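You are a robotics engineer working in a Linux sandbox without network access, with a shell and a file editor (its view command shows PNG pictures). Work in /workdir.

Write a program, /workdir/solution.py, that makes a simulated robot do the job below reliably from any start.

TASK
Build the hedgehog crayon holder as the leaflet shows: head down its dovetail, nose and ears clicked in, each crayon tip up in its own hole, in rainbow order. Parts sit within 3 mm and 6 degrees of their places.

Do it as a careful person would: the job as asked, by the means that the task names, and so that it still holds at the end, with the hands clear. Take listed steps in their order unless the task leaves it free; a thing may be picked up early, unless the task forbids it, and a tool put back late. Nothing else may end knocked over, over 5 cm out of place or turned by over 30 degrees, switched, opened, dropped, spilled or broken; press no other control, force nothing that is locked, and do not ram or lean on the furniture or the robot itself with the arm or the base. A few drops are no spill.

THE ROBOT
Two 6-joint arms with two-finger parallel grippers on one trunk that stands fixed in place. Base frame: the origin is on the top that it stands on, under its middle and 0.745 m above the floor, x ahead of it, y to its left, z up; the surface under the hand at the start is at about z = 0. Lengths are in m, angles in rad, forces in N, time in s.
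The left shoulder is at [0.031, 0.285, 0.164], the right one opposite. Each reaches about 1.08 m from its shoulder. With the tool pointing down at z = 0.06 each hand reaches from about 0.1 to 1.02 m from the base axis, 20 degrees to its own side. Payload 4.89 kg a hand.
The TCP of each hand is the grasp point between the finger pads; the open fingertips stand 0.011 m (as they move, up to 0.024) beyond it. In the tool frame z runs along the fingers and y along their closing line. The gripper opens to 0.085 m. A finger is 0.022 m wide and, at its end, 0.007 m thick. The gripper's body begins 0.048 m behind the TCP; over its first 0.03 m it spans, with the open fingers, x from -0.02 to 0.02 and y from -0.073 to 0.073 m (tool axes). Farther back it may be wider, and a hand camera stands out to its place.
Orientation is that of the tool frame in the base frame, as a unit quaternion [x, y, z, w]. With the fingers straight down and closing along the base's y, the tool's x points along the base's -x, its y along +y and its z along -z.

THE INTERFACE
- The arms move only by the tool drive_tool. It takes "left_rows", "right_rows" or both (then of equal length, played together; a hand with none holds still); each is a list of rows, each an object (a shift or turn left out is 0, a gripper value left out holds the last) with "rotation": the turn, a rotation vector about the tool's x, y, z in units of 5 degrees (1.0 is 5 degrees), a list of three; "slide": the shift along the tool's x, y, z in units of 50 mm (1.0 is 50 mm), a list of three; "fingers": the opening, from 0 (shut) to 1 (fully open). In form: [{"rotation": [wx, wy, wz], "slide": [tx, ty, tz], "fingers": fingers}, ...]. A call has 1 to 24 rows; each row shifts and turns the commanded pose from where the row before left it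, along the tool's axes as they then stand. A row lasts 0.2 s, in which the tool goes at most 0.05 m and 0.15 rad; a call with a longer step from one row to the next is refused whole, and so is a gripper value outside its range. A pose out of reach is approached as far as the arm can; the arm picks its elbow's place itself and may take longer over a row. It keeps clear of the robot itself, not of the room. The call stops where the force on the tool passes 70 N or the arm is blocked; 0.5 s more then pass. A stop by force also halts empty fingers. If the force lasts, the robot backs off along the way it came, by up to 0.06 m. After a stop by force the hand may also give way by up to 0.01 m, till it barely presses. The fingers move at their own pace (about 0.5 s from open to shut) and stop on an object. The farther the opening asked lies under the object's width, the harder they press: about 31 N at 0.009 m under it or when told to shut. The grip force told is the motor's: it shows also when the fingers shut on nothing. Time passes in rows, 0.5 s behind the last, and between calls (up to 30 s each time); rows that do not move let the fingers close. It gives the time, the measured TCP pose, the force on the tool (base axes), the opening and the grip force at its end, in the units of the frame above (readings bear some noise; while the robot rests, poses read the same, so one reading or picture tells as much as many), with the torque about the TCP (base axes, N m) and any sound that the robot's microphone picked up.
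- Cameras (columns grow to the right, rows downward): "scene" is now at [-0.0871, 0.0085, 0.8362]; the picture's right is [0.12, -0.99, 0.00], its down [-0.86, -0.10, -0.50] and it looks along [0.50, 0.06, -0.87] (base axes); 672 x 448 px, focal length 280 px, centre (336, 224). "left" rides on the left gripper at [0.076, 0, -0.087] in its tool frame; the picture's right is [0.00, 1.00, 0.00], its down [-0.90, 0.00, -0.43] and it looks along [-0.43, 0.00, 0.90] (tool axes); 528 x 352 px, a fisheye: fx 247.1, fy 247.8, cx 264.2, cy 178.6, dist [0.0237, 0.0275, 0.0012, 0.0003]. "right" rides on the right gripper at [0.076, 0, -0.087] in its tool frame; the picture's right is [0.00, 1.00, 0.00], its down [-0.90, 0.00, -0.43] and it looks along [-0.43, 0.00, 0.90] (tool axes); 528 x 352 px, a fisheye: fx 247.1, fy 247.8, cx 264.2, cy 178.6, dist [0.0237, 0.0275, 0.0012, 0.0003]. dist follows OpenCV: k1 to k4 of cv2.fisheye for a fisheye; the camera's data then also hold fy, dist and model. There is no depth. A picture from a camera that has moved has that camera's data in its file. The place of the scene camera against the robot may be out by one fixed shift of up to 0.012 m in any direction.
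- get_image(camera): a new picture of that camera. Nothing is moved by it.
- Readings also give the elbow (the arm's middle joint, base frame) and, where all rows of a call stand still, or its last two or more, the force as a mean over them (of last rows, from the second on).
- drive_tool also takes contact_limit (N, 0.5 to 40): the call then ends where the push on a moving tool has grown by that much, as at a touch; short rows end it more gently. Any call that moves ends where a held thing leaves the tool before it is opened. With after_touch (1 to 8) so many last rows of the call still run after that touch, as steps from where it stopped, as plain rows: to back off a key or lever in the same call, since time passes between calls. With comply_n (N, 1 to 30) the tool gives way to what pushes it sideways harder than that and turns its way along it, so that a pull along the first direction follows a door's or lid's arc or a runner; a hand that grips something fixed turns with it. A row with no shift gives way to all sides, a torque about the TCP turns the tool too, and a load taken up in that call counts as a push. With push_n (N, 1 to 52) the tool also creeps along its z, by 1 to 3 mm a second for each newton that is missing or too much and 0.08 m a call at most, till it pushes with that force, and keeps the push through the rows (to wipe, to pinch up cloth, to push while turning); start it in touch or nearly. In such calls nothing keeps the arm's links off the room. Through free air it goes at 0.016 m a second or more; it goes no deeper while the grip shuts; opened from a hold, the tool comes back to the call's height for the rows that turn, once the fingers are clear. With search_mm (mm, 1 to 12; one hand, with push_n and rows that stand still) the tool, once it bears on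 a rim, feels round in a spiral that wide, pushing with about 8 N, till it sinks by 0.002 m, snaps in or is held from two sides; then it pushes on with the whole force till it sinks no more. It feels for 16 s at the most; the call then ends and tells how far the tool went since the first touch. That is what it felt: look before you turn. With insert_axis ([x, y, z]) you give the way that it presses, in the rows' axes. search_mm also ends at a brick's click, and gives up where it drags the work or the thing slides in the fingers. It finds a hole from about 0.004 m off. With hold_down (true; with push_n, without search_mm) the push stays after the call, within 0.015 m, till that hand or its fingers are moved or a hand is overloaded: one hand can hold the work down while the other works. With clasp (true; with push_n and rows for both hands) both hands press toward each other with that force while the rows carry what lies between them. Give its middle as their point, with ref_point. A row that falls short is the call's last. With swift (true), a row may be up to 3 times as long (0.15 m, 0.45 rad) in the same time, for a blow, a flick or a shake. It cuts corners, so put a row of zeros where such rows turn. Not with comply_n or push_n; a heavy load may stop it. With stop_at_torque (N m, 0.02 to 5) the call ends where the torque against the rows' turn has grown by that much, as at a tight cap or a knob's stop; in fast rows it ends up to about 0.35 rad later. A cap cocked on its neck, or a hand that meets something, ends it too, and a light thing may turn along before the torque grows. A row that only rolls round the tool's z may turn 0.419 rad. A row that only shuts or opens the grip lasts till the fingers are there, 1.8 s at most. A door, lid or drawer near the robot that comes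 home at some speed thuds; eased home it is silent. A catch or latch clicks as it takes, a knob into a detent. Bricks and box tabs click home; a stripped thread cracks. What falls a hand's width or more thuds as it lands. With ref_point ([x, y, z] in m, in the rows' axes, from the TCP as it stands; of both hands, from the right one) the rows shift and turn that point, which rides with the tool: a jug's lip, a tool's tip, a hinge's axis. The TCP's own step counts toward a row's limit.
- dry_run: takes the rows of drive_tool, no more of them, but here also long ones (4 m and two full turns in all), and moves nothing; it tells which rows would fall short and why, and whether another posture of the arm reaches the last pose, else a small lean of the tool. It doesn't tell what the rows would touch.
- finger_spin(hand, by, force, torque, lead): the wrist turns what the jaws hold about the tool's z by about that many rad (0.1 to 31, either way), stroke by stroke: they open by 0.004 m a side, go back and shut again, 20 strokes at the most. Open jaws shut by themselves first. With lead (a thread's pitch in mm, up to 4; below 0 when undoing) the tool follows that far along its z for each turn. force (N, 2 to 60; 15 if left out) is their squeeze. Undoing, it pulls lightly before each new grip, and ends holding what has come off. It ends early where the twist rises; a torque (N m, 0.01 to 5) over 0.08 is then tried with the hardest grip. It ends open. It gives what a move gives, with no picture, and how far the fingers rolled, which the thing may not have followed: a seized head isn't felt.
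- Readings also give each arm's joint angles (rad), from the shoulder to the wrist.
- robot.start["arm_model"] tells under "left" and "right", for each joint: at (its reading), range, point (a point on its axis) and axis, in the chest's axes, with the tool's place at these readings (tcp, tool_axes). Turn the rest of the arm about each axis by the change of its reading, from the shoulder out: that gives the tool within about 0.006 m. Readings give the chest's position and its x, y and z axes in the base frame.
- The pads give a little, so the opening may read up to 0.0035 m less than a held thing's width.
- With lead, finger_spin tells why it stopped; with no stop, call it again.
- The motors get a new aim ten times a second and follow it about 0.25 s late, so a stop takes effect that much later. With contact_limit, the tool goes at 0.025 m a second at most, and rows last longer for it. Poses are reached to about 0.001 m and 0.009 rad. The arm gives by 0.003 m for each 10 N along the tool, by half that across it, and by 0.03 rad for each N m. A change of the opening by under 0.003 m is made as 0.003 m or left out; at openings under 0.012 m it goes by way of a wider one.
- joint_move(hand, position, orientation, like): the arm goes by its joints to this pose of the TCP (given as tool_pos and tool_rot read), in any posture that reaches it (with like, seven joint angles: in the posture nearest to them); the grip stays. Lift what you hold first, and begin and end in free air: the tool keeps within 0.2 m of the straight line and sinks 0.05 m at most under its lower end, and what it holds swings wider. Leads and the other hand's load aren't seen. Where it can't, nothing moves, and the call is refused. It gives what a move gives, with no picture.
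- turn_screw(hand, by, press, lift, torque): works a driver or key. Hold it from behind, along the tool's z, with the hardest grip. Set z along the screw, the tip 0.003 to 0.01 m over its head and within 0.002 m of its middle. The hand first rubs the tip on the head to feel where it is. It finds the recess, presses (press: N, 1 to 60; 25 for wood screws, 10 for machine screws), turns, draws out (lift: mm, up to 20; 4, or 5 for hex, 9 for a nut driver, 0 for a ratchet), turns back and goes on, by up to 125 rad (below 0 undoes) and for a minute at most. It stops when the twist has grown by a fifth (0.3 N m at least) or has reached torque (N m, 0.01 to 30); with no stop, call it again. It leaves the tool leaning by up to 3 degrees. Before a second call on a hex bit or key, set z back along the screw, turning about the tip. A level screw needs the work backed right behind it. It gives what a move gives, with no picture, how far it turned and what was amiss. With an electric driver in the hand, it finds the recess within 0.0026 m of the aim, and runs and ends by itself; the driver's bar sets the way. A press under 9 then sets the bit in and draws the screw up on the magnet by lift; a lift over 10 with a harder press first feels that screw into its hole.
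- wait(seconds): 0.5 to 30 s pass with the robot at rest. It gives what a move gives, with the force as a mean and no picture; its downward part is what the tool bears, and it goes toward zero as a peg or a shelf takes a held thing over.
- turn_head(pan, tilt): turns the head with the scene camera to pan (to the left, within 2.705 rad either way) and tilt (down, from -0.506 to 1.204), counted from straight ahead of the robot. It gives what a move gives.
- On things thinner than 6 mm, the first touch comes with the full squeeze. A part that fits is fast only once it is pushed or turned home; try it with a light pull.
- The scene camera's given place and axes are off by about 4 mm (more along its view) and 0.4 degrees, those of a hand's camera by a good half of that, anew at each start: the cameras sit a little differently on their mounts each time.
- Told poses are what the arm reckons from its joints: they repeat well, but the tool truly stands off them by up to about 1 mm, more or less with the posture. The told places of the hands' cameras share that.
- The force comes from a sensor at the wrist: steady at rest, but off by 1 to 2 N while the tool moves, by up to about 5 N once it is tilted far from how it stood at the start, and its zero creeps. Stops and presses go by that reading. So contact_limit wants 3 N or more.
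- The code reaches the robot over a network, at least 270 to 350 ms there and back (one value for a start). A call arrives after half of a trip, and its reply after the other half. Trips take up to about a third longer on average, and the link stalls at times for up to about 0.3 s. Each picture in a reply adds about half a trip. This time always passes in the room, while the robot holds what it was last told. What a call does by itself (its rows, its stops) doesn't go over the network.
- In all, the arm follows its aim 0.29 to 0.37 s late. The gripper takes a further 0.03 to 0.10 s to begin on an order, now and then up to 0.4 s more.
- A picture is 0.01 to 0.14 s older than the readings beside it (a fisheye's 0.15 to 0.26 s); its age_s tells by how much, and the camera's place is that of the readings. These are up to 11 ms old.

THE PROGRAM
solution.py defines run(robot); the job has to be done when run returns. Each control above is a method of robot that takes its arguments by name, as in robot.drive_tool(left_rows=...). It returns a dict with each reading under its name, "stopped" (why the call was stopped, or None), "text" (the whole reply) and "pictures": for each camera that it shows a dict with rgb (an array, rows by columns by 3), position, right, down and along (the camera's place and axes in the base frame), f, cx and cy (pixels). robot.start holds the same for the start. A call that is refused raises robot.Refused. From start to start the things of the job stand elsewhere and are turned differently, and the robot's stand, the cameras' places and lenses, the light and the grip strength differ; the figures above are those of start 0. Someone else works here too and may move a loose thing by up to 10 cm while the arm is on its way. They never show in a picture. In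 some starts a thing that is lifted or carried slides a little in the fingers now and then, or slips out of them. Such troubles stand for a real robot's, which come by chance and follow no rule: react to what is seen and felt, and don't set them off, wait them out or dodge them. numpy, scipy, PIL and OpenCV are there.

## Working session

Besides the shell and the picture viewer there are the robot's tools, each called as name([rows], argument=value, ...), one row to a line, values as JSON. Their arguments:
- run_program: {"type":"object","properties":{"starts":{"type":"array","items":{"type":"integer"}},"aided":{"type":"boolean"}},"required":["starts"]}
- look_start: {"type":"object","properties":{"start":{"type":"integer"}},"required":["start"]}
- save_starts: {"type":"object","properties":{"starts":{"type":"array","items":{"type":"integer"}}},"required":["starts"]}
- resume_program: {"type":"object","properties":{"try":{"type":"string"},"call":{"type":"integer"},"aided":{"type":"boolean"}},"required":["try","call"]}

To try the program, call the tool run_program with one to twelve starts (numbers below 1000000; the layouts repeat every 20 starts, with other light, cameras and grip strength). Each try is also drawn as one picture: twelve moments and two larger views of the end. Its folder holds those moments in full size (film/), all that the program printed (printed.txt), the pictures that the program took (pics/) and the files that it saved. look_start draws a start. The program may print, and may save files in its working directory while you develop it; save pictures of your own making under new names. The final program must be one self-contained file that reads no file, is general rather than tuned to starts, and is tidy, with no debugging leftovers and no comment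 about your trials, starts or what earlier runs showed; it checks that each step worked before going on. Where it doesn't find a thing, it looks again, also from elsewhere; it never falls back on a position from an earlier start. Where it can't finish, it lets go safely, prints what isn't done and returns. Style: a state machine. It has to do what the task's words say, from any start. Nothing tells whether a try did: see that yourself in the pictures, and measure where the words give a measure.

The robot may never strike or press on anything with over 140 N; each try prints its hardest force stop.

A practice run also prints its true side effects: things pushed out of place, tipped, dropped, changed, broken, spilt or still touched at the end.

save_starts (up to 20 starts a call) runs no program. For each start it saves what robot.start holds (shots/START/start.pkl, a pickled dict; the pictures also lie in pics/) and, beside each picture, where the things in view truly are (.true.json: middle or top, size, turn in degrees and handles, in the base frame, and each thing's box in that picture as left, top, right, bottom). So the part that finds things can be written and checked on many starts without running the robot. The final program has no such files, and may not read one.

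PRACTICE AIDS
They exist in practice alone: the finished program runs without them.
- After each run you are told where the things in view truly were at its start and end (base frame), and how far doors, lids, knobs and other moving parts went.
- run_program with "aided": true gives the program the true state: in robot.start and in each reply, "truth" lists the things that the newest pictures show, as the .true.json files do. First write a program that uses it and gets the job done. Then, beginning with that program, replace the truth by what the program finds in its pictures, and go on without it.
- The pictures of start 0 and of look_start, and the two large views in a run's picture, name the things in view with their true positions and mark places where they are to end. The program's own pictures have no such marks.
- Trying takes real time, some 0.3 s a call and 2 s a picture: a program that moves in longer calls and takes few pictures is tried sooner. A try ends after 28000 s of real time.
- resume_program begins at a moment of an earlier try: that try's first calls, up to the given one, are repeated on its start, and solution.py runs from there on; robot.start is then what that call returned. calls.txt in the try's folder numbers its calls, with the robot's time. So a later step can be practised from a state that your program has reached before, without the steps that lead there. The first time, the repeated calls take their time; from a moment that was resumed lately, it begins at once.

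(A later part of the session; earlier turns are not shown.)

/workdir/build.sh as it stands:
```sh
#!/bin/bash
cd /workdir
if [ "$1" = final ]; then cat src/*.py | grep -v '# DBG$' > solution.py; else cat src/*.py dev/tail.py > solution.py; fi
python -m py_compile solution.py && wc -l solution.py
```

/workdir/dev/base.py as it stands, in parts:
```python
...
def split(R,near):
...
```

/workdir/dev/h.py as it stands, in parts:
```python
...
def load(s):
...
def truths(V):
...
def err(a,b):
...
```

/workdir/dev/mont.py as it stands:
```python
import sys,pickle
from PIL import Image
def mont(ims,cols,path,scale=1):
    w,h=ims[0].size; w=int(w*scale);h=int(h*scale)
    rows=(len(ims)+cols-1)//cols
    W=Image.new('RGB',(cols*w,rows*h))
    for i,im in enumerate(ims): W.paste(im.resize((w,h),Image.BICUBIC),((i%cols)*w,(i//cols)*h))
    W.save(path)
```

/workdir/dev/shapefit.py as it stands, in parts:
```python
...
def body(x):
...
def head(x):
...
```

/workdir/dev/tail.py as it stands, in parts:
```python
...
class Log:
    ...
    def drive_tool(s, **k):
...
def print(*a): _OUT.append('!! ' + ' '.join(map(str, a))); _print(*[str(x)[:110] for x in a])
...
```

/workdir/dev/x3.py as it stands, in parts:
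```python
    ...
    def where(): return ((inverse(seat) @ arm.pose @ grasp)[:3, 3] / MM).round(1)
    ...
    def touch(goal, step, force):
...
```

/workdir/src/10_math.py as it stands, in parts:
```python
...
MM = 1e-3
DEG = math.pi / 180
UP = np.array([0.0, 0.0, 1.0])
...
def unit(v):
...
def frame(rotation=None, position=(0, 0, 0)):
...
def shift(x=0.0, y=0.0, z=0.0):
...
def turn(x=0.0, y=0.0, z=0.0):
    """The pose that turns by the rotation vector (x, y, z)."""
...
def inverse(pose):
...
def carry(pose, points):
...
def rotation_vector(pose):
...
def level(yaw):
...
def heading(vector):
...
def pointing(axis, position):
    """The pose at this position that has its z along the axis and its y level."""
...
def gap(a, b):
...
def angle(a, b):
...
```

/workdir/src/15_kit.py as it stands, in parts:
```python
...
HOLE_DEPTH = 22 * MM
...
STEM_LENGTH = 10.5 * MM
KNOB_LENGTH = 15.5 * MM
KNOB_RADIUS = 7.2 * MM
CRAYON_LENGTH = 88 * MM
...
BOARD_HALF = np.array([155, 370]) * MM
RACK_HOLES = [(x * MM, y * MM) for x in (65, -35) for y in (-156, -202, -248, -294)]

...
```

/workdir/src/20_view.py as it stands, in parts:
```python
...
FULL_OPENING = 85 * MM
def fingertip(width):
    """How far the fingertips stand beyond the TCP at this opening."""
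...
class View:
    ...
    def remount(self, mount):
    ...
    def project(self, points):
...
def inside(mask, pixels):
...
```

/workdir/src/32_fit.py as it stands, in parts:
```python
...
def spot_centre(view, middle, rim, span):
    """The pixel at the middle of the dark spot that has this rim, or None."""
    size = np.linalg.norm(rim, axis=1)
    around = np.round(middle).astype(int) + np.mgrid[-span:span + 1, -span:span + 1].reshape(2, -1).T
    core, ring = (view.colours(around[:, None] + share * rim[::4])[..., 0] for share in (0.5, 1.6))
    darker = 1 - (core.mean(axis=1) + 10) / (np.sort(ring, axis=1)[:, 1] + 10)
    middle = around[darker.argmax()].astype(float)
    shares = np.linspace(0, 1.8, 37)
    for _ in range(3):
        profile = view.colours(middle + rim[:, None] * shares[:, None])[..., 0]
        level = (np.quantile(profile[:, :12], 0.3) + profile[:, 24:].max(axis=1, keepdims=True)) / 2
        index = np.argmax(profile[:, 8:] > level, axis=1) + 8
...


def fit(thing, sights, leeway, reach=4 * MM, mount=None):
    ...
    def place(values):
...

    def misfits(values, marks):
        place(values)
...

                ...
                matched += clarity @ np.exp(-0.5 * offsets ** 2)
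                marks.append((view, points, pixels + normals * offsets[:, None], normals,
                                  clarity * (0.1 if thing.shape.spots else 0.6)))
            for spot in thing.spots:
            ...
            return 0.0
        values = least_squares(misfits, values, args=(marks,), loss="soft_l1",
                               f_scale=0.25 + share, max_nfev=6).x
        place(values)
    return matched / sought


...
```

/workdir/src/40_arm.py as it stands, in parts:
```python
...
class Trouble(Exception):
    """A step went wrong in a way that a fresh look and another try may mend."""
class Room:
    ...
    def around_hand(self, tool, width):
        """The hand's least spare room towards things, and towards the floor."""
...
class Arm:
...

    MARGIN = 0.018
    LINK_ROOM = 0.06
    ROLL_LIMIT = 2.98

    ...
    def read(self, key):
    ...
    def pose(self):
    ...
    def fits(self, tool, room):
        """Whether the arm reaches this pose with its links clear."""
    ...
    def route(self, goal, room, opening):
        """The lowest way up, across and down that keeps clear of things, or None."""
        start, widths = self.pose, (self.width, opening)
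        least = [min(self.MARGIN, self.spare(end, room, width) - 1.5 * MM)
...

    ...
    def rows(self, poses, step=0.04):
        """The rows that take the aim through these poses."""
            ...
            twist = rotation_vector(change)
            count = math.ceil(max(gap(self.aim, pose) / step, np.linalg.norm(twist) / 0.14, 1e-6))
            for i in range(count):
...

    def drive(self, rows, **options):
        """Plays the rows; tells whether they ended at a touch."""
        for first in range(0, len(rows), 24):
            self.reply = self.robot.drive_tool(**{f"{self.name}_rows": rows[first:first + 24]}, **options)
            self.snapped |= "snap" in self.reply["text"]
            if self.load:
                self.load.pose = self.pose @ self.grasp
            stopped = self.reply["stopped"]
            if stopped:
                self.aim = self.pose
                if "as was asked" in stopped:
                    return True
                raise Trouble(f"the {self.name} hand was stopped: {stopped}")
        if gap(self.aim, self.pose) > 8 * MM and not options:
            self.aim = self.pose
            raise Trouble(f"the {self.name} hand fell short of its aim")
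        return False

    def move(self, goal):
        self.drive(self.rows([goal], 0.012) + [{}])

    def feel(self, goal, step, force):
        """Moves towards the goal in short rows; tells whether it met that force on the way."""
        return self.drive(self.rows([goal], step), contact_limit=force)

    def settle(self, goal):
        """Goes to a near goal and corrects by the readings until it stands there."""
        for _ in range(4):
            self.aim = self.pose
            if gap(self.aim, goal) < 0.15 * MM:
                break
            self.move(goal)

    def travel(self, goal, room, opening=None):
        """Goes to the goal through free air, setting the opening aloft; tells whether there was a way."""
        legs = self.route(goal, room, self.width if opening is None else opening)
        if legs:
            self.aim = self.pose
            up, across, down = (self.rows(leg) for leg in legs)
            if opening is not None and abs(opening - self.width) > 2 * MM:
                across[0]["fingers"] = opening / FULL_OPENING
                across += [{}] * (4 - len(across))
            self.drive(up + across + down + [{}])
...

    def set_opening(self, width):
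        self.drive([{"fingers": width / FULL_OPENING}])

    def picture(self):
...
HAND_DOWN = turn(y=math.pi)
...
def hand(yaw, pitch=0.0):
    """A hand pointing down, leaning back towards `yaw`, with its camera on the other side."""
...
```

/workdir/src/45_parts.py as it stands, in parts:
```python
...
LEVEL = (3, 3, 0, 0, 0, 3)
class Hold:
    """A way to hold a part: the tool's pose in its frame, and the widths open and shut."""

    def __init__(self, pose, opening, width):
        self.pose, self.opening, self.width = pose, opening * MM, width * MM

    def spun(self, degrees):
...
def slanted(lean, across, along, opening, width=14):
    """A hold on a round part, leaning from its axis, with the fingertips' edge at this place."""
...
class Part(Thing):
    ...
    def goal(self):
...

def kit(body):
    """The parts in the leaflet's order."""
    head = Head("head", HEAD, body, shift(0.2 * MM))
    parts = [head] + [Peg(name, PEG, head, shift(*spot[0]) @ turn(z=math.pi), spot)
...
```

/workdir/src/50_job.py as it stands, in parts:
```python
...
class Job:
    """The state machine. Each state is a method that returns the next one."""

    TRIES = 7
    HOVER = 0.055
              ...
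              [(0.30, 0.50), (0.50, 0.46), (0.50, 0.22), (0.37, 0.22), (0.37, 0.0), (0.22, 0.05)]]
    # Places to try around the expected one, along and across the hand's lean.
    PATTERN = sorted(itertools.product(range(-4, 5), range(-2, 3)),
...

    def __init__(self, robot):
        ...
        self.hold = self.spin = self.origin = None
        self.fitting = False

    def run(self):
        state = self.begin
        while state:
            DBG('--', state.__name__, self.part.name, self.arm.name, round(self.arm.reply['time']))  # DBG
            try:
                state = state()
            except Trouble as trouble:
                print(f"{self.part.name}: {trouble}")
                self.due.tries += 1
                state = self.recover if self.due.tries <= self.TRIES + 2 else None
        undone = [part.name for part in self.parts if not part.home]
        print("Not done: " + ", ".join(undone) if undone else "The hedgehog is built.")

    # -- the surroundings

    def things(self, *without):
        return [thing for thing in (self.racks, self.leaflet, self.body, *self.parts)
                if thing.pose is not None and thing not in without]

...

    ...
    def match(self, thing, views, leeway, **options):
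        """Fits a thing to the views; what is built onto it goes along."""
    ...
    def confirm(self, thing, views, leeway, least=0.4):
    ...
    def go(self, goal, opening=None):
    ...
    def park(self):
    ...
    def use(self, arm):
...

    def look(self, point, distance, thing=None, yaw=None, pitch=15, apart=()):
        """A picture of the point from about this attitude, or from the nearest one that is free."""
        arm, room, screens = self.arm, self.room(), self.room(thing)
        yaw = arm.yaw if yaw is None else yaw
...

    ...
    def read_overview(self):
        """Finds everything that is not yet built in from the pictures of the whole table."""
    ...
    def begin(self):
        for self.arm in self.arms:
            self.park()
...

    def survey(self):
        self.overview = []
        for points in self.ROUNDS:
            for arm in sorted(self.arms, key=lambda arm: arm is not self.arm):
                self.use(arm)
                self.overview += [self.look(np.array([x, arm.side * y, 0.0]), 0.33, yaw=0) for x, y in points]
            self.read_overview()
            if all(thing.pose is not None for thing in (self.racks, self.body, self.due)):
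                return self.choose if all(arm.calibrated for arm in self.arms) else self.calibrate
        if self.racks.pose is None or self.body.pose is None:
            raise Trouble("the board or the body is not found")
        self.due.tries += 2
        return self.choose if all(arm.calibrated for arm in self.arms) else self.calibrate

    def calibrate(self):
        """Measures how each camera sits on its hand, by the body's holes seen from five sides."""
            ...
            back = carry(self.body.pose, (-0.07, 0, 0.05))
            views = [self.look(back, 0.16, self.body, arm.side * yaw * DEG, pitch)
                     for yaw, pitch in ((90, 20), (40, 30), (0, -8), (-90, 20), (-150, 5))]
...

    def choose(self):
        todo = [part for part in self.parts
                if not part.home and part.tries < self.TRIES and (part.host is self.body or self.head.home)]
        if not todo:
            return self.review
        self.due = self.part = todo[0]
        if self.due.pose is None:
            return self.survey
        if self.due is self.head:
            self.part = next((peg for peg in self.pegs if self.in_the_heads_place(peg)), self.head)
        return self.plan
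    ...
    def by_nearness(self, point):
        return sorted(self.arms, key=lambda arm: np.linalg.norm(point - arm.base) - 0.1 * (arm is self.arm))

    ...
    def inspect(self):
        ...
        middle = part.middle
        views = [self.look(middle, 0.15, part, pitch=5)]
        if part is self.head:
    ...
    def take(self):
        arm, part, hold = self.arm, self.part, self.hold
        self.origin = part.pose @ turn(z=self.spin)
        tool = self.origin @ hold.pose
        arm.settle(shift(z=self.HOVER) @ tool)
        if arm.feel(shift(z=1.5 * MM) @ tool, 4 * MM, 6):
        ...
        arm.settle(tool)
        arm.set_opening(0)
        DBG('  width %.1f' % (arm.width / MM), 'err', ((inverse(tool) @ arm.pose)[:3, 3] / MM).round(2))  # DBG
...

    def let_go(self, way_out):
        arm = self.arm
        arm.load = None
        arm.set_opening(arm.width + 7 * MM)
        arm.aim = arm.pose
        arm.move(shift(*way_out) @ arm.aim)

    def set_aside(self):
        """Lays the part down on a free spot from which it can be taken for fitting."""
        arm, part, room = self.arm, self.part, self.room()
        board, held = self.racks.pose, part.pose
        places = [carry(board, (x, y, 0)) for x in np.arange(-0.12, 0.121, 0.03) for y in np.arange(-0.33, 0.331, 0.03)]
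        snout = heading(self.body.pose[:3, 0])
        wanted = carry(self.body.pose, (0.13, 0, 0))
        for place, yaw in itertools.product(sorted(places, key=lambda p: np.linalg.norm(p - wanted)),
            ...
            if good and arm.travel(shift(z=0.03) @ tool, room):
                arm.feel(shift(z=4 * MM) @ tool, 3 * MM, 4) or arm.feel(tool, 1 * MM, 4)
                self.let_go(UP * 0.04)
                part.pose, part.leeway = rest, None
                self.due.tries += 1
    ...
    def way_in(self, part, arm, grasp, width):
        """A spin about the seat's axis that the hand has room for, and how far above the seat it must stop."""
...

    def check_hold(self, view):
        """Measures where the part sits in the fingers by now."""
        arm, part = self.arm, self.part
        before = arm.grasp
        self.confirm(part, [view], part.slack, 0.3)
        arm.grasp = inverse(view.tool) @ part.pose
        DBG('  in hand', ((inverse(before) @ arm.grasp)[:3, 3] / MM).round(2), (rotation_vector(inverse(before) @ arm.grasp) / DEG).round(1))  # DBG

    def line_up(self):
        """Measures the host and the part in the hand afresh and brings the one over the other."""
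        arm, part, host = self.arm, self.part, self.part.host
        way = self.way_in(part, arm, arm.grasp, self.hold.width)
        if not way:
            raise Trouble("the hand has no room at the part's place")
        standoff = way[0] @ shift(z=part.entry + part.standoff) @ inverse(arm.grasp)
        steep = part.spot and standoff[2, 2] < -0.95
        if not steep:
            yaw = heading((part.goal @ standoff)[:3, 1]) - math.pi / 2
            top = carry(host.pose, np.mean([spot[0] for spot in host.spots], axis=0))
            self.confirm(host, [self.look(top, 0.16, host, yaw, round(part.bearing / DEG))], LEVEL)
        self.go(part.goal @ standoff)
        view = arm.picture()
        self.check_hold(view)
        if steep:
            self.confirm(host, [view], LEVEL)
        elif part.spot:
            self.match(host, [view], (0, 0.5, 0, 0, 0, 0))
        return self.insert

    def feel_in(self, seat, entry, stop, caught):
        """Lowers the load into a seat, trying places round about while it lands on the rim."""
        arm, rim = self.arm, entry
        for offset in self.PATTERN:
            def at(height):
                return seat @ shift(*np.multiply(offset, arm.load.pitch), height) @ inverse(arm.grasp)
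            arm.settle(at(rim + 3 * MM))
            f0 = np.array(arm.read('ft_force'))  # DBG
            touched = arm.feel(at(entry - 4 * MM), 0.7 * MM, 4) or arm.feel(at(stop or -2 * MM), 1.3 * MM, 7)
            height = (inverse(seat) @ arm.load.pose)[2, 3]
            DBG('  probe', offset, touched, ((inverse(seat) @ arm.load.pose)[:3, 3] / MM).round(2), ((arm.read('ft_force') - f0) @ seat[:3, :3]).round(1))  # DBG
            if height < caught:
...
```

View /workdir/v/a.png

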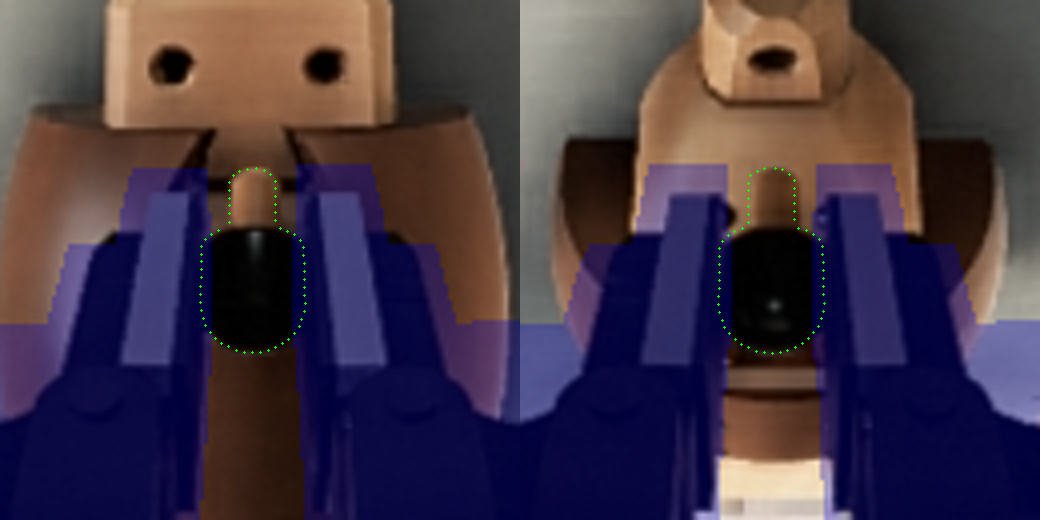

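```bash
cd /workdir; python - <<'EOF'
import re
def sub(path, old, new, count=1):
    s = open(path).read()
    assert s.count(old) >= 1, (path, old[:60])
    open(path, 'w').write(s.replace(old, new, count))
def between(path, a, b, new):
    s = open(path).read()
    i = s.index(a); j = s.index(b, i)
    open(path, 'w').write(s[:i] + new + s[j:])
open('dev/ed.py', 'w').write('''def sub(path, old, new, count=1):
    path = '/workdir/src/' + path
    s = open(path).read()
    assert s.count(old) >= 1, (path, old[:60])
    open(path, 'w').write(s.replace(old, new, count))
def between(path, a, b, new):
    path = '/workdir/src/' + path
    s = open(path).read()
    i = s.index(a); j = s.index(b, i) if b else len(s)
    open(path, 'w').write(s[:i] + new + s[j:])
''')
exec(open('dev/ed.py').read())
between('32_fit.py', '    def misfits(values, marks):', '    for share in', '''    def misfits(values, marks, scale):
        place(values)
        errors = np.concatenate(
            [weights * np.sum((view.project(carry(thing.pose, points)) - pixels) * normals, axis=1)
             for view, points, pixels, normals, weights in marks])
        return np.r_[errors * np.sqrt(2 / (1 + np.hypot(1, errors / scale))), 0.3 * values]

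''')
sub('32_fit.py', '''        values = least_squares(misfits, values, args=(marks,), loss="soft_l1",
                               f_scale=0.25 + share, max_nfev=6).x
''', '''        values = least_squares(misfits, values, args=(marks, 0.25 + share), max_nfev=6).x
''')
sub('32_fit.py', '''                marks.append((view, points, pixels + normals * offsets[:, None], normals,
                                  clarity * (0.1 if thing.shape.spots else 0.6)))''', '''                marks.append((view, points, pixels + normals * offsets[:, None], normals,
                              clarity * (0.1 if thing.shape.spots else 0.4)))''')
sub('40_arm.py', 'start, widths = self.pose, (self.width, opening)', 'start, widths = self.aim, (self.width, opening)')
between('40_arm.py', '    def drive(self, rows', '    def set_opening', '''    def drive(self, rows, **options):
        """Plays the rows; tells whether they ended at a touch."""
        for first in range(0, len(rows), 24):
            self.reply = self.robot.drive_tool(**{f"{self.name}_rows": rows[first:first + 24]}, **options)
            self.snapped |= "snap" in self.reply["text"]
            if self.load:
                self.load.pose = self.pose @ self.grasp
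            stopped = self.reply["stopped"]
            if stopped and "as was asked" in stopped:
                return True
            if stopped:
                self.aim = self.pose
                raise Trouble(f"the {self.name} hand was stopped: {stopped}")
        return False

    def glide(self, rows):
        """Plays rows through free air, and takes note of an error that the arm can make good."""
        self.drive(rows + [{}])
        if np.linalg.norm(rotation_vector(inverse(self.aim) @ self.pose)) > 0.8 * DEG:
            self.aim = frame(self.pose[:3, :3], self.aim[:3, 3])
        tip = self.grasp[:3, 3] if self.load else np.zeros(3)
        error = carry(self.pose, tip) - carry(self.aim, tip)
        self.aim = shift(*np.where(np.abs(error) > 0.6 * self.RESOLUTION, error, 0)) @ self.aim
        if np.linalg.norm(error) > 8 * MM:
            raise Trouble(f"the {self.name} hand fell short of its aim")

    def move(self, goal, step=0.012):
        self.glide(self.rows([goal], step))

    def feel(self, start, goal, step, force):
        """Moves from start to goal in short rows; tells whether it met that force on the way."""
        touched = self.drive(self.rows([start], 4 * MM) + self.rows([goal], step), contact_limit=force)
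        if touched:
            way = unit(goal[:3, 3] - start[:3, 3])
            self.aim = shift(*(way * ((self.pose - goal)[:3, 3] @ way))) @ goal
        return touched

    def travel(self, goal, room, opening=None):
        """Goes to the goal through free air, setting the opening aloft; tells whether there was a way."""
        legs = self.route(goal, room, self.width if opening is None else opening)
        if legs:
            up, across, down = (self.rows(leg) for leg in legs)
            if opening is not None and abs(opening - self.width) > 2 * MM:
                across[0]["fingers"] = opening / FULL_OPENING
                across += [{}] * (4 - len(across))
            self.glide(up + across + down)
        return bool(legs)

''')
sub('40_arm.py', '    MARGIN = 0.018\n', '    RESOLUTION = 1 * MM\n    MARGIN = 0.018\n')
sub('40_arm.py', '''            count = math.ceil(max(gap(self.aim, pose) / step, np.linalg.norm(twist) / 0.14, 1e-6))''',
 '''            count = math.ceil(max(gap(self.aim, pose) / step, np.linalg.norm(twist) / 0.14) - 1e-6)''')
sub('40_arm.py', '''                across[0]["fingers"] = opening / FULL_OPENING
                across += [{}] * (4 - len(across))''', '''                across += [{} for _ in range(4 - len(across))]
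                across[0]["fingers"] = opening / FULL_OPENING''')
EOF
sed -n '/^class Part/,$p' src/45_parts.py | head -5; python - <<'EOF'
exec(open('/workdir/dev/h.py').read())
# leaflet crops across layouts
ims=[]
for s in (0,3,9,14,17,19):
    V=load(s); T=truths(V); c=np.array(T['leaflet']['centre'])
    v=max(V,key=lambda v: inside(v.free,v.project(c+np.array([[0,y,z] for y in(-.15,0,.15) for z in (-.1,0,.1)]))).sum()-np.linalg.norm(v.eye-c))
    print(s, v.tag, np.linalg.norm(v.eye-c))
EOF
```

```text
class Part(Thing):
    """A loose piece and where it belongs: at `seat` in its host, which it leaves along the seat's z.

    Each kind gives: `fitting_holds` and `moving_holds` (good only for putting it elsewhere),
    `entry` (how far above the seat it meets its host), `caught` (how far above the seat it may
0 body 0.28841081810500796
3 survey 0.43723011103994197
9 ('peg', 'hedgehog ear', [0.535, 0.082, 0.011]) 0.2478495713129236
14 survey 0.3290877238670564
17 survey 0.4403853426262051
19 survey 0.2576765996360554
```

```bash
cd /workdir; python - <<'EOF'
import json,glob,cv2,numpy as np
ims=[]
for s in range(0,20):
    f=glob.glob(f'shots/{s}/pics/*scene.true.json')
    if not f: continue
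    T=json.load(open(f[0])); T=T if isinstance(T,list) else T.get('things',T)
    b=[t for t in T if 'leaflet' in t['name']][0]; k=[k for k in b if 'box' in k][0]; l,t,r,bo=map(int,b[k])
    im=cv2.imread(f[0].replace('.true.json','.png'))[(t+bo)//2:bo,l:r]
    ims.append(cv2.resize(im,(300,110),interpolation=cv2.INTER_CUBIC))
print(len(ims))
cv2.imwrite('v/a.png',np.vstack([np.hstack(ims[i:i+4]) for i in range(0,len(ims)//4*4,4)]))
EOF
```

```text
20
```

View /workdir/v/a.png

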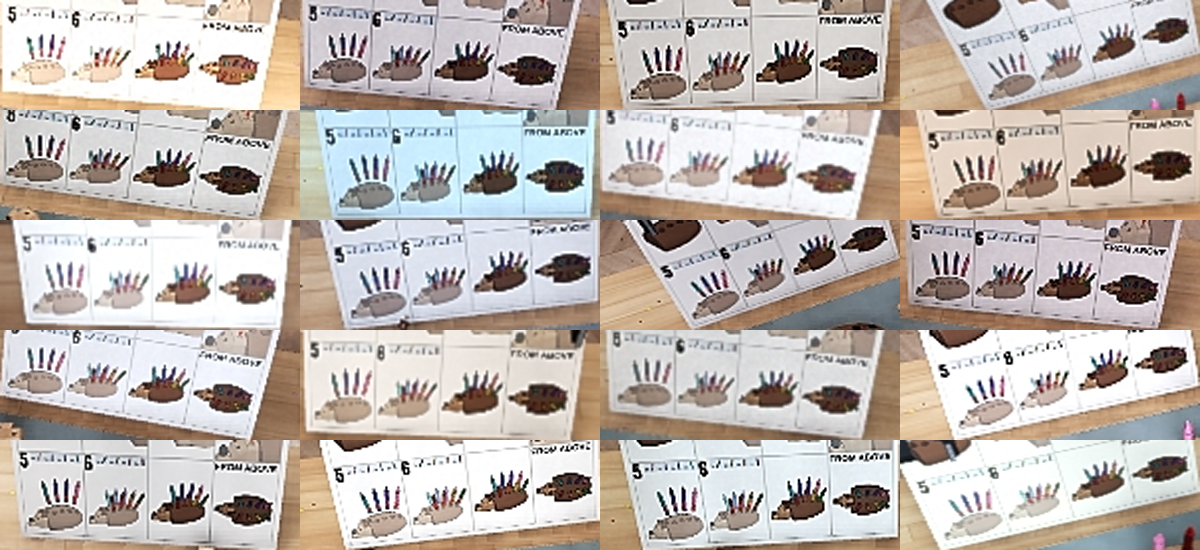

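```bash
cd /workdir; python - <<'EOF'
exec(open('dev/ed.py').read())
between('45_parts.py', 'class Part(Thing):', 'def kit(body):', '''def around(step, stretch, count):
    """Offsets from an expected place, the nearest first; errors along x are `stretch` times as likely."""
    grid = itertools.product(range(-4, 5), repeat=2)
    return step * MM * np.array(sorted(grid, key=lambda p: math.hypot(p[0], stretch * p[1]))[:count])


class Part(Thing):
    """A loose piece and where it belongs: at `seat` in its host, which it leaves along the seat's z."""

    fitting_holds = ()    # holds from which it can be put into its seat
    moving_holds = ()     # holds that only serve to lay it down elsewhere
    spins = np.array([0, 1, -1, 2, -2, 3, -3, 4, -4, 5, -5, 6]) * 30 * DEG    # turns that change nothing
    entry = 0.0           # the height above the seat at which it meets its host
    caught = 0.0          # the height under which it stays in when it is let go
    standoff = 0.0        # how far above the entry it is lined up
    lead_in = (0, 0)      # the offset at which it comes down to the entry
    offsets = ()          # the offsets at which it is then tried
    way_out = 0.0         # how far the opened hand backs off
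    top = None            # where to press it
    slack = None          # its leeway in the fingers
    play = None           # its leeway in the seat
    clicks = False
    bearing = 17.5 * DEG  # how far off the fingers' line the camera sees well while it is held

    def __init__(self, name, shape, host, seat, spot=None):
        super().__init__(name, shape)
        self.host, self.seat, self.spot = host, seat, spot
        self.leeway = None
        self.placed = self.home = self.reviewed = False
        self.tries = 0

    @property
    def goal(self):
        return self.host.pose @ self.seat

    def resting(self, place, yaw):
        return pointing(level(yaw), place + UP * KNOB_RADIUS) @ shift(*-self.shape.middle)

    def may_be_fitted(self):
        return True


class Head(Part):
    """Its back is laid against the body before it goes down, as the dovetail is widest there."""

    fitting_holds = [Hold(shift(14 * MM, 0, z * MM) @ hand(math.pi), opening, 54)
                     for z in (29, 34, 38) for opening in (72, 64)]
    moving_holds = [Hold(shift(x * MM, 0, z * MM) @ hand(yaw * DEG, pitch * DEG), opening, width)
                    for x, z, opening, width in ((13, 29, 68, 54), (13, 38, 62, 54), (5, 34, 62, 54),
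                                                 (21, 34, 62, 54), (55, 27, 33, 23))
                    for pitch in (0, 20, -20) for yaw in (180, 0)]
    spins = [0.0]
    entry, caught, standoff, way_out = 41.5 * MM, 24 * MM, 18 * MM, 45 * MM
    lead_in = (3 * MM, 0)
    offsets = [(-1.4 * MM, y * MM) for y in (0, 1, -1, 2, -2)]
    top = (10 * MM, 0, 40 * MM)
    slack, play = (2, 0.5, 2, 0, 2, 0.5), (2, 2, 0.5, 0, 0, 2)
    bearing = 0.0

    def resting(self, place, yaw):
        return shift(*place) @ turn(z=yaw) @ shift(-self.shape.middle[0])


class Peg(Part):
    fitting_holds = [slanted(35, -3.3, 1.7, opening) for opening in (28, 22)]
    moving_holds = [slanted(lean, depth, along, opening).spun(flip)
                    for lean, depth in ((90, 5.5), (90, 3), (70, 2), (110, 2)) for along in (6, 11, 1)
                    for opening in (28, 20) for flip in (0, 180)
                    ] + [slanted(90, 5.5, 2.5, 34, 26).spun(flip) for flip in (90, -90)]
    entry, caught, standoff, way_out = STEM_LENGTH, 6.5 * MM, 20 * MM, 25 * MM
    offsets = around(1.2, 1.6, 17)
    top = (0, 0, KNOB_LENGTH)
    slack, play = (0, 0.3, 2, 0, 0, 0), (0.3, 0.3, 2, 0, 0, 0)
    clicks = True

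    def may_be_fitted(self):
        """Only from lying flat is its place in the fingers known well enough."""
        return abs(self.pose[2, 2]) < 0.01


class Crayon(Part):
    fitting_holds = [slanted(0, 0, 46, 32), slanted(0, 0, 52, 24)] + [
        slanted(lean, 5.5 - 11 * math.cos(lean * DEG), 52, opening)
        for lean in (45, 55) for opening in (30, 22)]
    moving_holds = [slanted(90, depth, along, opening).spun(flip) for depth in (5.5, 3)
                    for along in (42, 55, 28, 68, 14) for opening in (30, 20) for flip in (0, 180)]
    entry, caught, standoff, way_out = HOLE_DEPTH, 10 * MM, 50 * MM, 55 * MM
    offsets = around(1.3, 1.3, 15)
    top = (0, 0, CRAYON_LENGTH)
    slack, play = (0.2, 0.3, 3, 0.2, 0.5, 0), (0.5, 0.5, 3, 1, 1, 0)


''')
sub('45_parts.py', 'shift(0.2 * MM))', 'shift(-0.5 * MM))')
sub('15_kit.py', 'RACK_HOLES =', 'RACK_DEPTH = 17 * MM\nRACK_HOLES =')
J = '50_job.py'
between(J, '    # Places to try around', '\n    def __init__', '')
sub(J, 'TRIES = 7', 'TRIES = 8')
between(J, '    def run(self):', '    # -- the surroundings', '''    def run(self):
        state = self.begin
        while state and self.due.tries < self.TRIES:
            DBG('--', state.__name__, self.part.name, self.arm.name, round(self.arm.reply['time']))  # DBG
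            try:
                state = state()
            except Trouble as trouble:
                print(f"{self.part.name}: {trouble}")
                self.due.tries += 1
                state = self.recover
        try:
            self.withdraw()
        except Trouble as trouble:
            print(trouble)
        undone = [part.name for part in self.parts if not part.home]
        print("Not done: " + ", ".join(undone) if undone else "The hedgehog is built.")

''')
between(J, '    def survey(self):', '    def calibrate', '''    def survey(self):
        self.overview = []
        yaw = (0, 30, -30)[self.due.tries // 2 % 3] * DEG
        for points in self.ROUNDS:
            for arm in sorted(self.arms, key=lambda arm: arm is not self.arm):
                self.use(arm)
                self.overview += [self.look(np.array([x, arm.side * y, 0.0]), 0.33, yaw=yaw) for x, y in points]
            self.read_overview()
            if all(thing.pose is not None for thing in (self.racks, self.body, self.due)):
                break
        if self.racks.pose is None or self.body.pose is None:
            raise Trouble("the board or the body is not found")
        return self.choose if all(arm.calibrated for arm in self.arms) else self.calibrate

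''')
between(J, '    def choose(self):', '        if self.due is self.head:', '''    def choose(self):
        todo = [part for part in self.parts if not part.home]
        if not todo:
            return self.review
        self.due = self.part = todo[0]
        if self.due.pose is None:
            if self.due.placed:
                return self.verify
            raise Trouble("it is not found")
''')
between(J, '        arm.settle(shift(z=self.HOVER) @ tool)', '        arm.set_opening(0)', '''        if arm.feel(shift(z=self.HOVER) @ tool, shift(z=3 * MM) @ tool, 4 * MM, 6):
            raise Trouble("the fingers met something on the way down")
        arm.move(tool)
''')
between(J, '    def let_go', '    def set_aside', '''    def let_go(self, way_out):
        arm = self.arm
        arm.load = None
        arm.set_opening(arm.width + 7 * MM)
        arm.move(shift(*way_out) @ arm.aim)

    def set_down(self, tool):
        """Lowers the load until it touches, with the hand at about this pose, and lets go."""
        arm, near = self.arm, shift(z=5 * MM) @ tool
        if not arm.feel(frame(tool[:3, :3], np.r_[tool[:2, 3], arm.aim[2, 3]]), near, 2.5 * MM, 4):
            arm.feel(near, shift(z=-1 * MM) @ tool, 1 * MM, 4)
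        self.let_go(UP * 0.045)

''')
sub(J, '''                arm.feel(shift(z=4 * MM) @ tool, 3 * MM, 4) or arm.feel(tool, 1 * MM, 4)
                self.let_go(UP * 0.04)
''', '''                self.set_down(tool)
''')
between(J, '    def check_hold', None, '''    def check_hold(self, view):
        """Measures where the part sits in the fingers by now."""
        arm, part = self.arm, self.part
        before = arm.grasp  # DBG
        if self.match(part, [view], part.slack) > 0.3:
            arm.grasp = inverse(view.tool) @ part.pose
        DBG('  in hand', ((inverse(before) @ arm.grasp)[:3, 3] / MM).round(2), (rotation_vector(inverse(before) @ arm.grasp) / DEG).round(1))  # DBG

    def seat_for_hand(self):
        """The held part's seat, turned to suit the hand, and how far above it the hand must stop."""
        way = self.way_in(self.part, self.arm, self.arm.grasp, self.hold.width)
        if not way:
            raise Trouble("the hand has no room at the part's place")
        return self.part.goal @ way[0], way[1]

    def holding_at(self, seat, offset, height):
        return seat @ shift(*offset, height) @ inverse(self.arm.grasp)

    def line_up(self):
        """Measures the host and the part in the hand afresh and brings the one over the other."""
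        arm, part, host = self.arm, self.part, self.part.host
        over = (part.lead_in, part.entry + part.standoff)
        tool = self.holding_at(self.seat_for_hand()[0], *over)
        in_sight = part.spot and arm.grasp[2, 2] < -0.95
        if not in_sight:
            top = carry(host.pose, np.mean([spot[0] for spot in host.spots], axis=0))
            view = self.look(top, 0.16, host, heading(tool[:3, 1]) - math.pi / 2, round(part.bearing / DEG))
            self.confirm(host, [view], LEVEL)
        self.go(self.holding_at(self.seat_for_hand()[0], *over))
        view = arm.picture()
        self.check_hold(view)
        if in_sight:
            self.confirm(host, [view], LEVEL)
        return self.insert

    def feel_in(self, seat, entry, stop=0.0):
        """Lowers the load into a seat, trying places round about while it lands on the rim.

        Returns the height at which it came to rest, or None if it is back above the rim.
        """
        arm, part, above, way_up = self.arm, self.part, entry + 3 * MM, []
        for offset in part.offsets:
            start, mouth, end = (self.holding_at(seat, offset, height)
                                 for height in (above, entry - 5 * MM, stop or -4 * MM))
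            arm.glide(arm.rows(way_up + [start], 3 * MM))
            f0 = np.array(arm.read('ft_force'))  # DBG
            touched = arm.feel(start, mouth, 0.8 * MM, 5.5) or arm.feel(mouth, end, 1.4 * MM, 7)
            height = (inverse(seat) @ part.pose)[2, 3]
            DBG('  probe', (np.array(offset) / MM).round(1), touched, ((inverse(seat) @ part.pose)[:3, 3] / MM).round(2), ((arm.read('ft_force') - f0) @ seat[:3, :3]).round(1), 'stop', stop)  # DBG
            if height < part.caught and (touched or stop):
                return height
            above = max(above, height + 3 * MM)
            way_up = [self.holding_at(seat, offset, above)]
            if not touched:
                break
        arm.glide(arm.rows(way_up, 3 * MM))
        return None

    def insert(self):
        arm, part = self.arm, self.part
        seat, stop = self.seat_for_hand()
        over, near = (self.holding_at(seat, part.lead_in, part.entry + z) for z in (part.standoff, 3 * MM))
        arm.snapped = False
        height = None if arm.feel(over, near, 3 * MM, 4) else self.feel_in(seat, part.entry, stop)
        if height is None:
            arm.move(over)
            self.due.tries += 1
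            self.misses += 1
            if self.misses % 2:
                return self.line_up
            raise Trouble("it does not go in")
        self.let_go(seat[:3, 2] * part.way_out)
        part.pose, part.placed = part.goal, True
        return self.press if part.clicks or part is self.head and height > 2 * MM else self.verify

    def press(self):
        """Pushes the part home with the shut fingertips."""
        arm, part, room = self.arm, self.part, self.room(self.part)
        part.pose = part.goal

        def fingers_at(height):
            return part.goal @ shift(*part.top) @ shift(z=height + fingertip(0)) @ turn(z=spin) @ HAND_DOWN

        for spin in Part.spins:
            if (min(room.around_hand(fingers_at(0), 0)) > 1 * MM and arm.fits(fingers_at(0), room)
                    and arm.travel(fingers_at(0.03), self.room(), 0)):
                break
        else:
            raise Trouble("the hand has no room to press it")
        if not arm.feel(fingers_at(0.03), fingers_at(part.caught + 2 * MM), 3 * MM, 5):
            arm.feel(arm.aim, fingers_at(-4 * MM), 1.5 * MM, 5)
        for force in (20, 40) if part.clicks else (12,):
            firm = arm.feel(arm.aim, fingers_at(-force * 0.5 * MM), force / 16 * MM, force)
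            height = (inverse(arm.pose) @ fingers_at(0))[2, 3]
            DBG('  press', force, firm, arm.snapped, ((inverse(fingers_at(0)) @ arm.pose)[:3, 3] / MM).round(1), arm.read('ft_force'))  # DBG
            if arm.snapped:
                break
        arm.move(fingers_at(0.03))
        if part.clicks and not arm.snapped and abs(height) > 1 * MM:
            raise Trouble("it did not click in")
        return self.verify

    def height_in_seat(self, part, views):
        """How far above its seat the part is seen, or None if it is not seen in its place."""
        part.pose = part.goal
        score = self.match(part, views, part.play)
        error = inverse(part.goal) @ part.pose
        DBG('  seat', (error[:3, 3] / MM).round(1), (rotation_vector(error) / DEG).round(1))  # DBG
        if score > 0.35 and np.hypot(*error[:2, 3]) < 3 * MM and angle(error[:3, 2], UP) < 6 * DEG:
            return error[2, 3]
        part.pose = part.goal
        return None

    def verify(self):
        """Looks whether the part sits in its place, from a second side if need be."""
        part, views = self.part, []
        part.pose = part.goal
        for pitch in (20, 40):
            views.append(self.look(part.middle, 0.15, part, pitch=pitch, apart=views))
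            height = self.height_in_seat(part, views)
            if height is not None and height < 2 * MM:
                return self.accept
        if height is None:
            raise Trouble("it does not sit in its place")
        self.due.tries += 1
        return self.press

    def accept(self):
        part = self.part
        part.home = True
        if part is not self.head:
            part.pose = part.goal
        part.host.spots = [spot for spot in part.host.spots if spot is not part.spot]
        return self.choose

    # -- states: trouble and the end

    def recover(self):
        arm = self.arm
        if arm.load and arm.width > self.hold.width / 2:
            return self.put_back
        if arm.load or arm.width < 0.06:
            self.let_go(UP * 0.03)
        return self.survey

    def put_back(self):
        """Returns the part to where it was taken from, so that it can be grasped anew."""
        arm, part, origin = self.arm, self.part, self.origin
        tool = origin @ inverse(arm.grasp)
        self.go(shift(z=0.03) @ tool)
        if part in self.crayons and origin[2, 2] > 0.99 and self.feel_in(origin, RACK_DEPTH) is not None:
            self.let_go(UP * self.HOVER)
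        else:
            self.set_down(tool)
        part.pose = origin
        return self.survey

    def review(self):
        """Looks the finished hedgehog over from both sides."""
        self.use(self.by_nearness(self.body.middle)[0])
        middle, snout = carry(self.body.pose, (-0.04, 0, 0.06)), heading(self.body.pose[:3, 0])
        views = [self.look(middle, 0.22, yaw=snout + side * 100 * DEG, pitch=-15, sheltered=False) for side in (1, -1)]
        self.match(self.body, views, LEVEL)
        for part in self.parts:
            height = self.height_in_seat(part, views)
            if not part.reviewed and (height is None or height > 2.5 * MM):
                part.home, part.reviewed = False, True
                self.due = self.part = part
                return self.verify
        return None

    def withdraw(self):
        """Puts down whatever is still held and takes the hand clear."""
        arm = self.arm
        if arm.load:
            self.set_down(shift(z=-carry(arm.load.pose, arm.load.shape.skin)[:, 2].min()) @ arm.aim)
        self.park()


def run(robot):
    Job(robot).run()
''')
sub(J, "        self.fitting = False\n\n", "        self.fitting = False\n        self.misses = 0\n\n")
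sub(J, "        self.origin = part.pose @ turn(z=self.spin)\n", "        self.origin, self.misses = part.pose @ turn(z=self.spin), 0\n")
sub(J, "pitch=-15, sheltered=False) for", "pitch=-15) for")
sub(J, '''        views = [self.look(middle, 0.22, yaw=snout + side * 100 * DEG, pitch=-15) for side in (1, -1)]''',
 '''        views = [self.look(middle, 0.22, self.parts + [self.body], snout + side * 100 * DEG, -15) for side in (1, -1)]''')
sub(J, 'def look(self, point, distance, thing=None, yaw=None, pitch=15, apart=()):', 'def look(self, point, distance, things=(), yaw=None, pitch=15, apart=()):')
sub(J, 'self.room(), self.room(thing)', 'self.room(), self.room(*things)')
s = open('src/' + J).read()
s = s.replace('0.16, self.body, arm.side', '0.16, [self.body], arm.side').replace('0.15, part, pitch', '0.15, [part], pitch').replace('0.16, host, heading', '0.16, [host], heading')
open('src/' + J, 'w').write(s)
EOF
sed -i 's/if score > 0.5:\n                found/X/' src/50_job.py; grep -n "settle\|self.look(" src/*.py | cut -c1-170; grep -n "if score > 0.5" src/50_job.py
```

```text
src/50_job.py:204:                self.overview += [self.look(np.array([x, arm.side * y, 0.0]), 0.33, yaw=yaw) for x, y in points]
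src/50_job.py:217:            views = [self.look(back, 0.16, [self.body], arm.side * yaw * DEG, pitch)
src/50_job.py:291:        views = [self.look(middle, 0.15, [part], pitch=5)]
src/50_job.py:296:        views.append(self.look(middle, 0.15, [part], pitch=35, apart=views))
src/50_job.py:416:            view = self.look(top, 0.16, [host], heading(tool[:3, 1]) - math.pi / 2, round(part.bearing / DEG))
src/50_job.py:508:            views.append(self.look(part.middle, 0.15, [part], pitch=pitch, apart=views))
src/50_job.py:551:        views = [self.look(middle, 0.22, self.parts + [self.body], snout + side * 100 * DEG, -15) for side in (1, -1)]
169:            if score > 0.5:
189:            crayon.pose = pose if score > 0.5 else None
```

```bash
cd /workdir; sed -i 's/for self.arm in self.arms:/for self.arm in reversed(self.arms):/; s/- 0.1 \* (arm is self.arm)/- 0.05 * (arm is self.arm)/' src/50_job.py; sed -i '169s/0.5/0.6/' src/50_job.py; ./build.sh; cat > dev/o1.py <<'EOF'
exec(open('/workdir/dev/h.py').read())
exec(open('/workdir/dev/start0.py').read())
import pickle
S0 = pickle.load(open('/workdir/shots/0/start.pkl','rb'))
class Fake: start = S0
M = pickle.load(open('/workdir/dev/mounts.pkl','rb'))
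OUT=[]
DBG = lambda *a, **k: OUT.append(' '.join(map(str,a)))
for s in map(int, sys.argv[1:]):
    V = load(s); T = truths(V); j = Job(Fake); OUT.clear()
    for v in V: v.remount(np.asarray(M[s][v.hand]) if s in M and v.hand in M[s] else np.zeros(6))
    j.overview = [v for v in V if v.tag == 'survey']; t=time.time()
    j.read_overview()
    print(s, '%.0fs'%(time.time()-t), 'body', err(j.body.pose, T['body']), 'head', j.head.pose is not None and err(j.head.pose, T['head']), 'crayons', sum(c.pose is not None for c in j.crayons),
      [p.pose is not None and round(min(np.linalg.norm(p.middle - t['centre']) for t in T['pegs'] if p.name[-3:] in t['name'])/MM,1) for p in j.pegs], [o.split(']')[1].split()[1] for o in OUT if 'knob' in o])
EOF
python -c "
import pickle;M=pickle.load(open('dev/mounts.pkl','rb'));print(list(M.items())[:1])"; python dev/o1.py 0 3 6 8 9 11 14 16 17 18 19
```

```text
1539 solution.py
[((0, 'right'), array([-2.03367656e-03,  4.15827892e-03, -6.38778513e-03,  6.05667178e-05,
       -1.67281385e-03, -8.00068990e-04]))]
0 12s body [ 0.5  2.   0.  -0.5] head [ 1.8 -1.8  0.   0.3] crayons 8 [np.float64(4.4), np.float64(3.2), np.float64(3.0)] ['0.84', '0.83', '0.84', '0.31', '0.44', '0.47', '0.48']
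3 10s body [-2.4  2.1  0.  -0. ] head [-2.3 -4.   0.  -0.5] crayons 8 [np.float64(7.2), np.float64(6.1), np.float64(5.5)] ['0.85', '0.88', '0.87', '0.37']
6 12s body [0.4 1.7 0.  0.4] head [ 0.3 -2.4  0.  -0.1] crayons 8 [np.float64(2.9), np.float64(3.0), np.float64(2.8)] ['0.83', '0.89', '0.84', '0.34', '0.43', '0.55', '0.38']
8 16s body [0.7 1.3 0.  0.1] head [-0.8 -1.5  0.   0.2] crayons 7 [np.float64(2.0), np.float64(1.2), np.float64(1.2)] ['0.85', '0.87', '0.70', '0.58', '0.46', '0.47', '0.40']
9 11s body [ 3.5  1.2  0.  -0.3] head [-1.8  0.6  0.  -0.3] crayons 8 [np.float64(1.7), np.float64(3.1), np.float64(3.6)] ['0.83', '0.82', '0.85', '0.36', '0.23']
11 10s body [-0.3  1.8  0.   0.6] head [-1.4 -2.8  0.   0.7] crayons 8 [np.float64(2.8), np.float64(3.2), np.float64(3.6)] ['0.89', '0.86', '0.69']
14 12s body [-2.1 -1.5  0.  -1.1] head [ 1.7 -0.1  0.  -0.6] crayons 8 [np.float64(3.2), np.float64(3.5), np.float64(3.5)] ['0.86', '0.83', '0.92', '0.37', '0.36', '0.58', '0.32']
16 12s body [-0.4  1.9  0.   0.4] head [ 1.2 -2.2  0.  -0.3] crayons 8 [np.float64(4.5), np.float64(3.8), np.float64(5.1)] ['0.82', '0.88', '0.85']
17 12s body [-0.2 -0.6  0.  -1. ] head [-0.3  1.6  0.  -0.4] crayons 8 [np.float64(3.8), np.float64(3.5), np.float64(5.1)] ['0.88', '0.90', '0.36', '0.69', '0.37', '0.26', '0.40']
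18 11s body [-1.3  4.8  0.   1.7] head [ 2.1 -4.   0.  -0.2] crayons 8 [np.float64(8.7), np.float64(7.7), np.float64(2.2)] ['0.83', '0.75', '0.72', '0.40', '0.42', '0.32']
19 12s body [ 3.8  0.1  0.  -0. ] head [-1.4 -3.   0.   0.4] crayons 8 [np.float64(3.2), np.float64(3.7), np.float64(2.9)] ['0.83', '0.74', '0.82', '0.27', '0.41', '0.45', '0.45']
```

run_program(starts=[0], aided=true)

```text
start 0: the program ran to its end; ended at 465 s after 174 calls; force stops 0; side effects: none; picture: runs/019_start0/film.png
truly, at the start (base frame, m): hedgehog head middle [0.389, 0.122, 0.029], turned 57.0 degrees; red jumbo crayon middle [0.41, -0.202, 0.053], turned -90.0 degrees; orange jumbo crayon middle [0.31, -0.248, 0.053], turned -90.0 degrees; yellow jumbo crayon middle [0.41, -0.294, 0.053], turned -90.0 degrees; green jumbo crayon middle [0.31, -0.156, 0.053], turned -90.0 degrees; teal jumbo crayon middle [0.31, -0.294, 0.053], turned -90.0 degrees; blue jumbo crayon middle [0.41, -0.248, 0.053], turned -90.0 degrees; purple jumbo crayon middle [0.31, -0.202, 0.053], turned -90.0 degrees; pink jumbo crayon middle [0.41, -0.156, 0.053], turned -90.0 degrees; hedgehog nose middle [0.305, 0.341, 0.016], turned 93.0 degrees; hedgehog ear middle [0.313, 0.114, 0.016], turned 139.0 degrees; hedgehog ear middle [0.48, 0.18, 0.016], turned -58.0 degrees; hedgehog leaflet middle [0.638, 0.0, 0.133], turned -89.0 degrees; hedgehog body middle [0.365, -0.029, 0.038], turned -90.0 degrees
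truly, at the end (base frame, m): hedgehog head middle [0.365, 0.069, 0.029], turned -90.0 degrees; red jumbo crayon middle [0.41, -0.202, 0.053], turned -90.0 degrees; orange jumbo crayon middle [0.31, -0.248, 0.053], turned -90.0 degrees; yellow jumbo crayon middle [0.41, -0.294, 0.053], turned -90.0 degrees; green jumbo crayon middle [0.31, -0.156, 0.053], turned -90.0 degrees; teal jumbo crayon middle [0.31, -0.294, 0.053], turned -90.0 degrees; blue jumbo crayon middle [0.41, -0.248, 0.053], turned -90.0 degrees; purple jumbo crayon middle [0.31, -0.202, 0.053], turned -90.0 degrees; pink jumbo crayon middle [0.41, -0.156, 0.053], turned -90.0 degrees; hedgehog nose middle [0.365, 0.097, 0.028], turned 90.0 degrees; hedgehog ear middle [0.313, 0.114, 0.016], turned 139.0 degrees; hedgehog ear middle [0.48, 0.18, 0.016], turned -59.0 degrees
head: the head is not seen where it was expected
right ear: the right hand fell short of its aim
right ear: the right hand fell short of its aim
right ear: the right hand fell short of its aim
right ear: the right hand fell short of its aim
right ear: the right hand fell short of its aim
right ear: the right hand fell short of its aim
right ear: the right hand fell short of its aim
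right ear: the right hand fell short of its aim
Not done: right ear, left ear, pink, purple, blue, teal, green, yellow, orange, red
```

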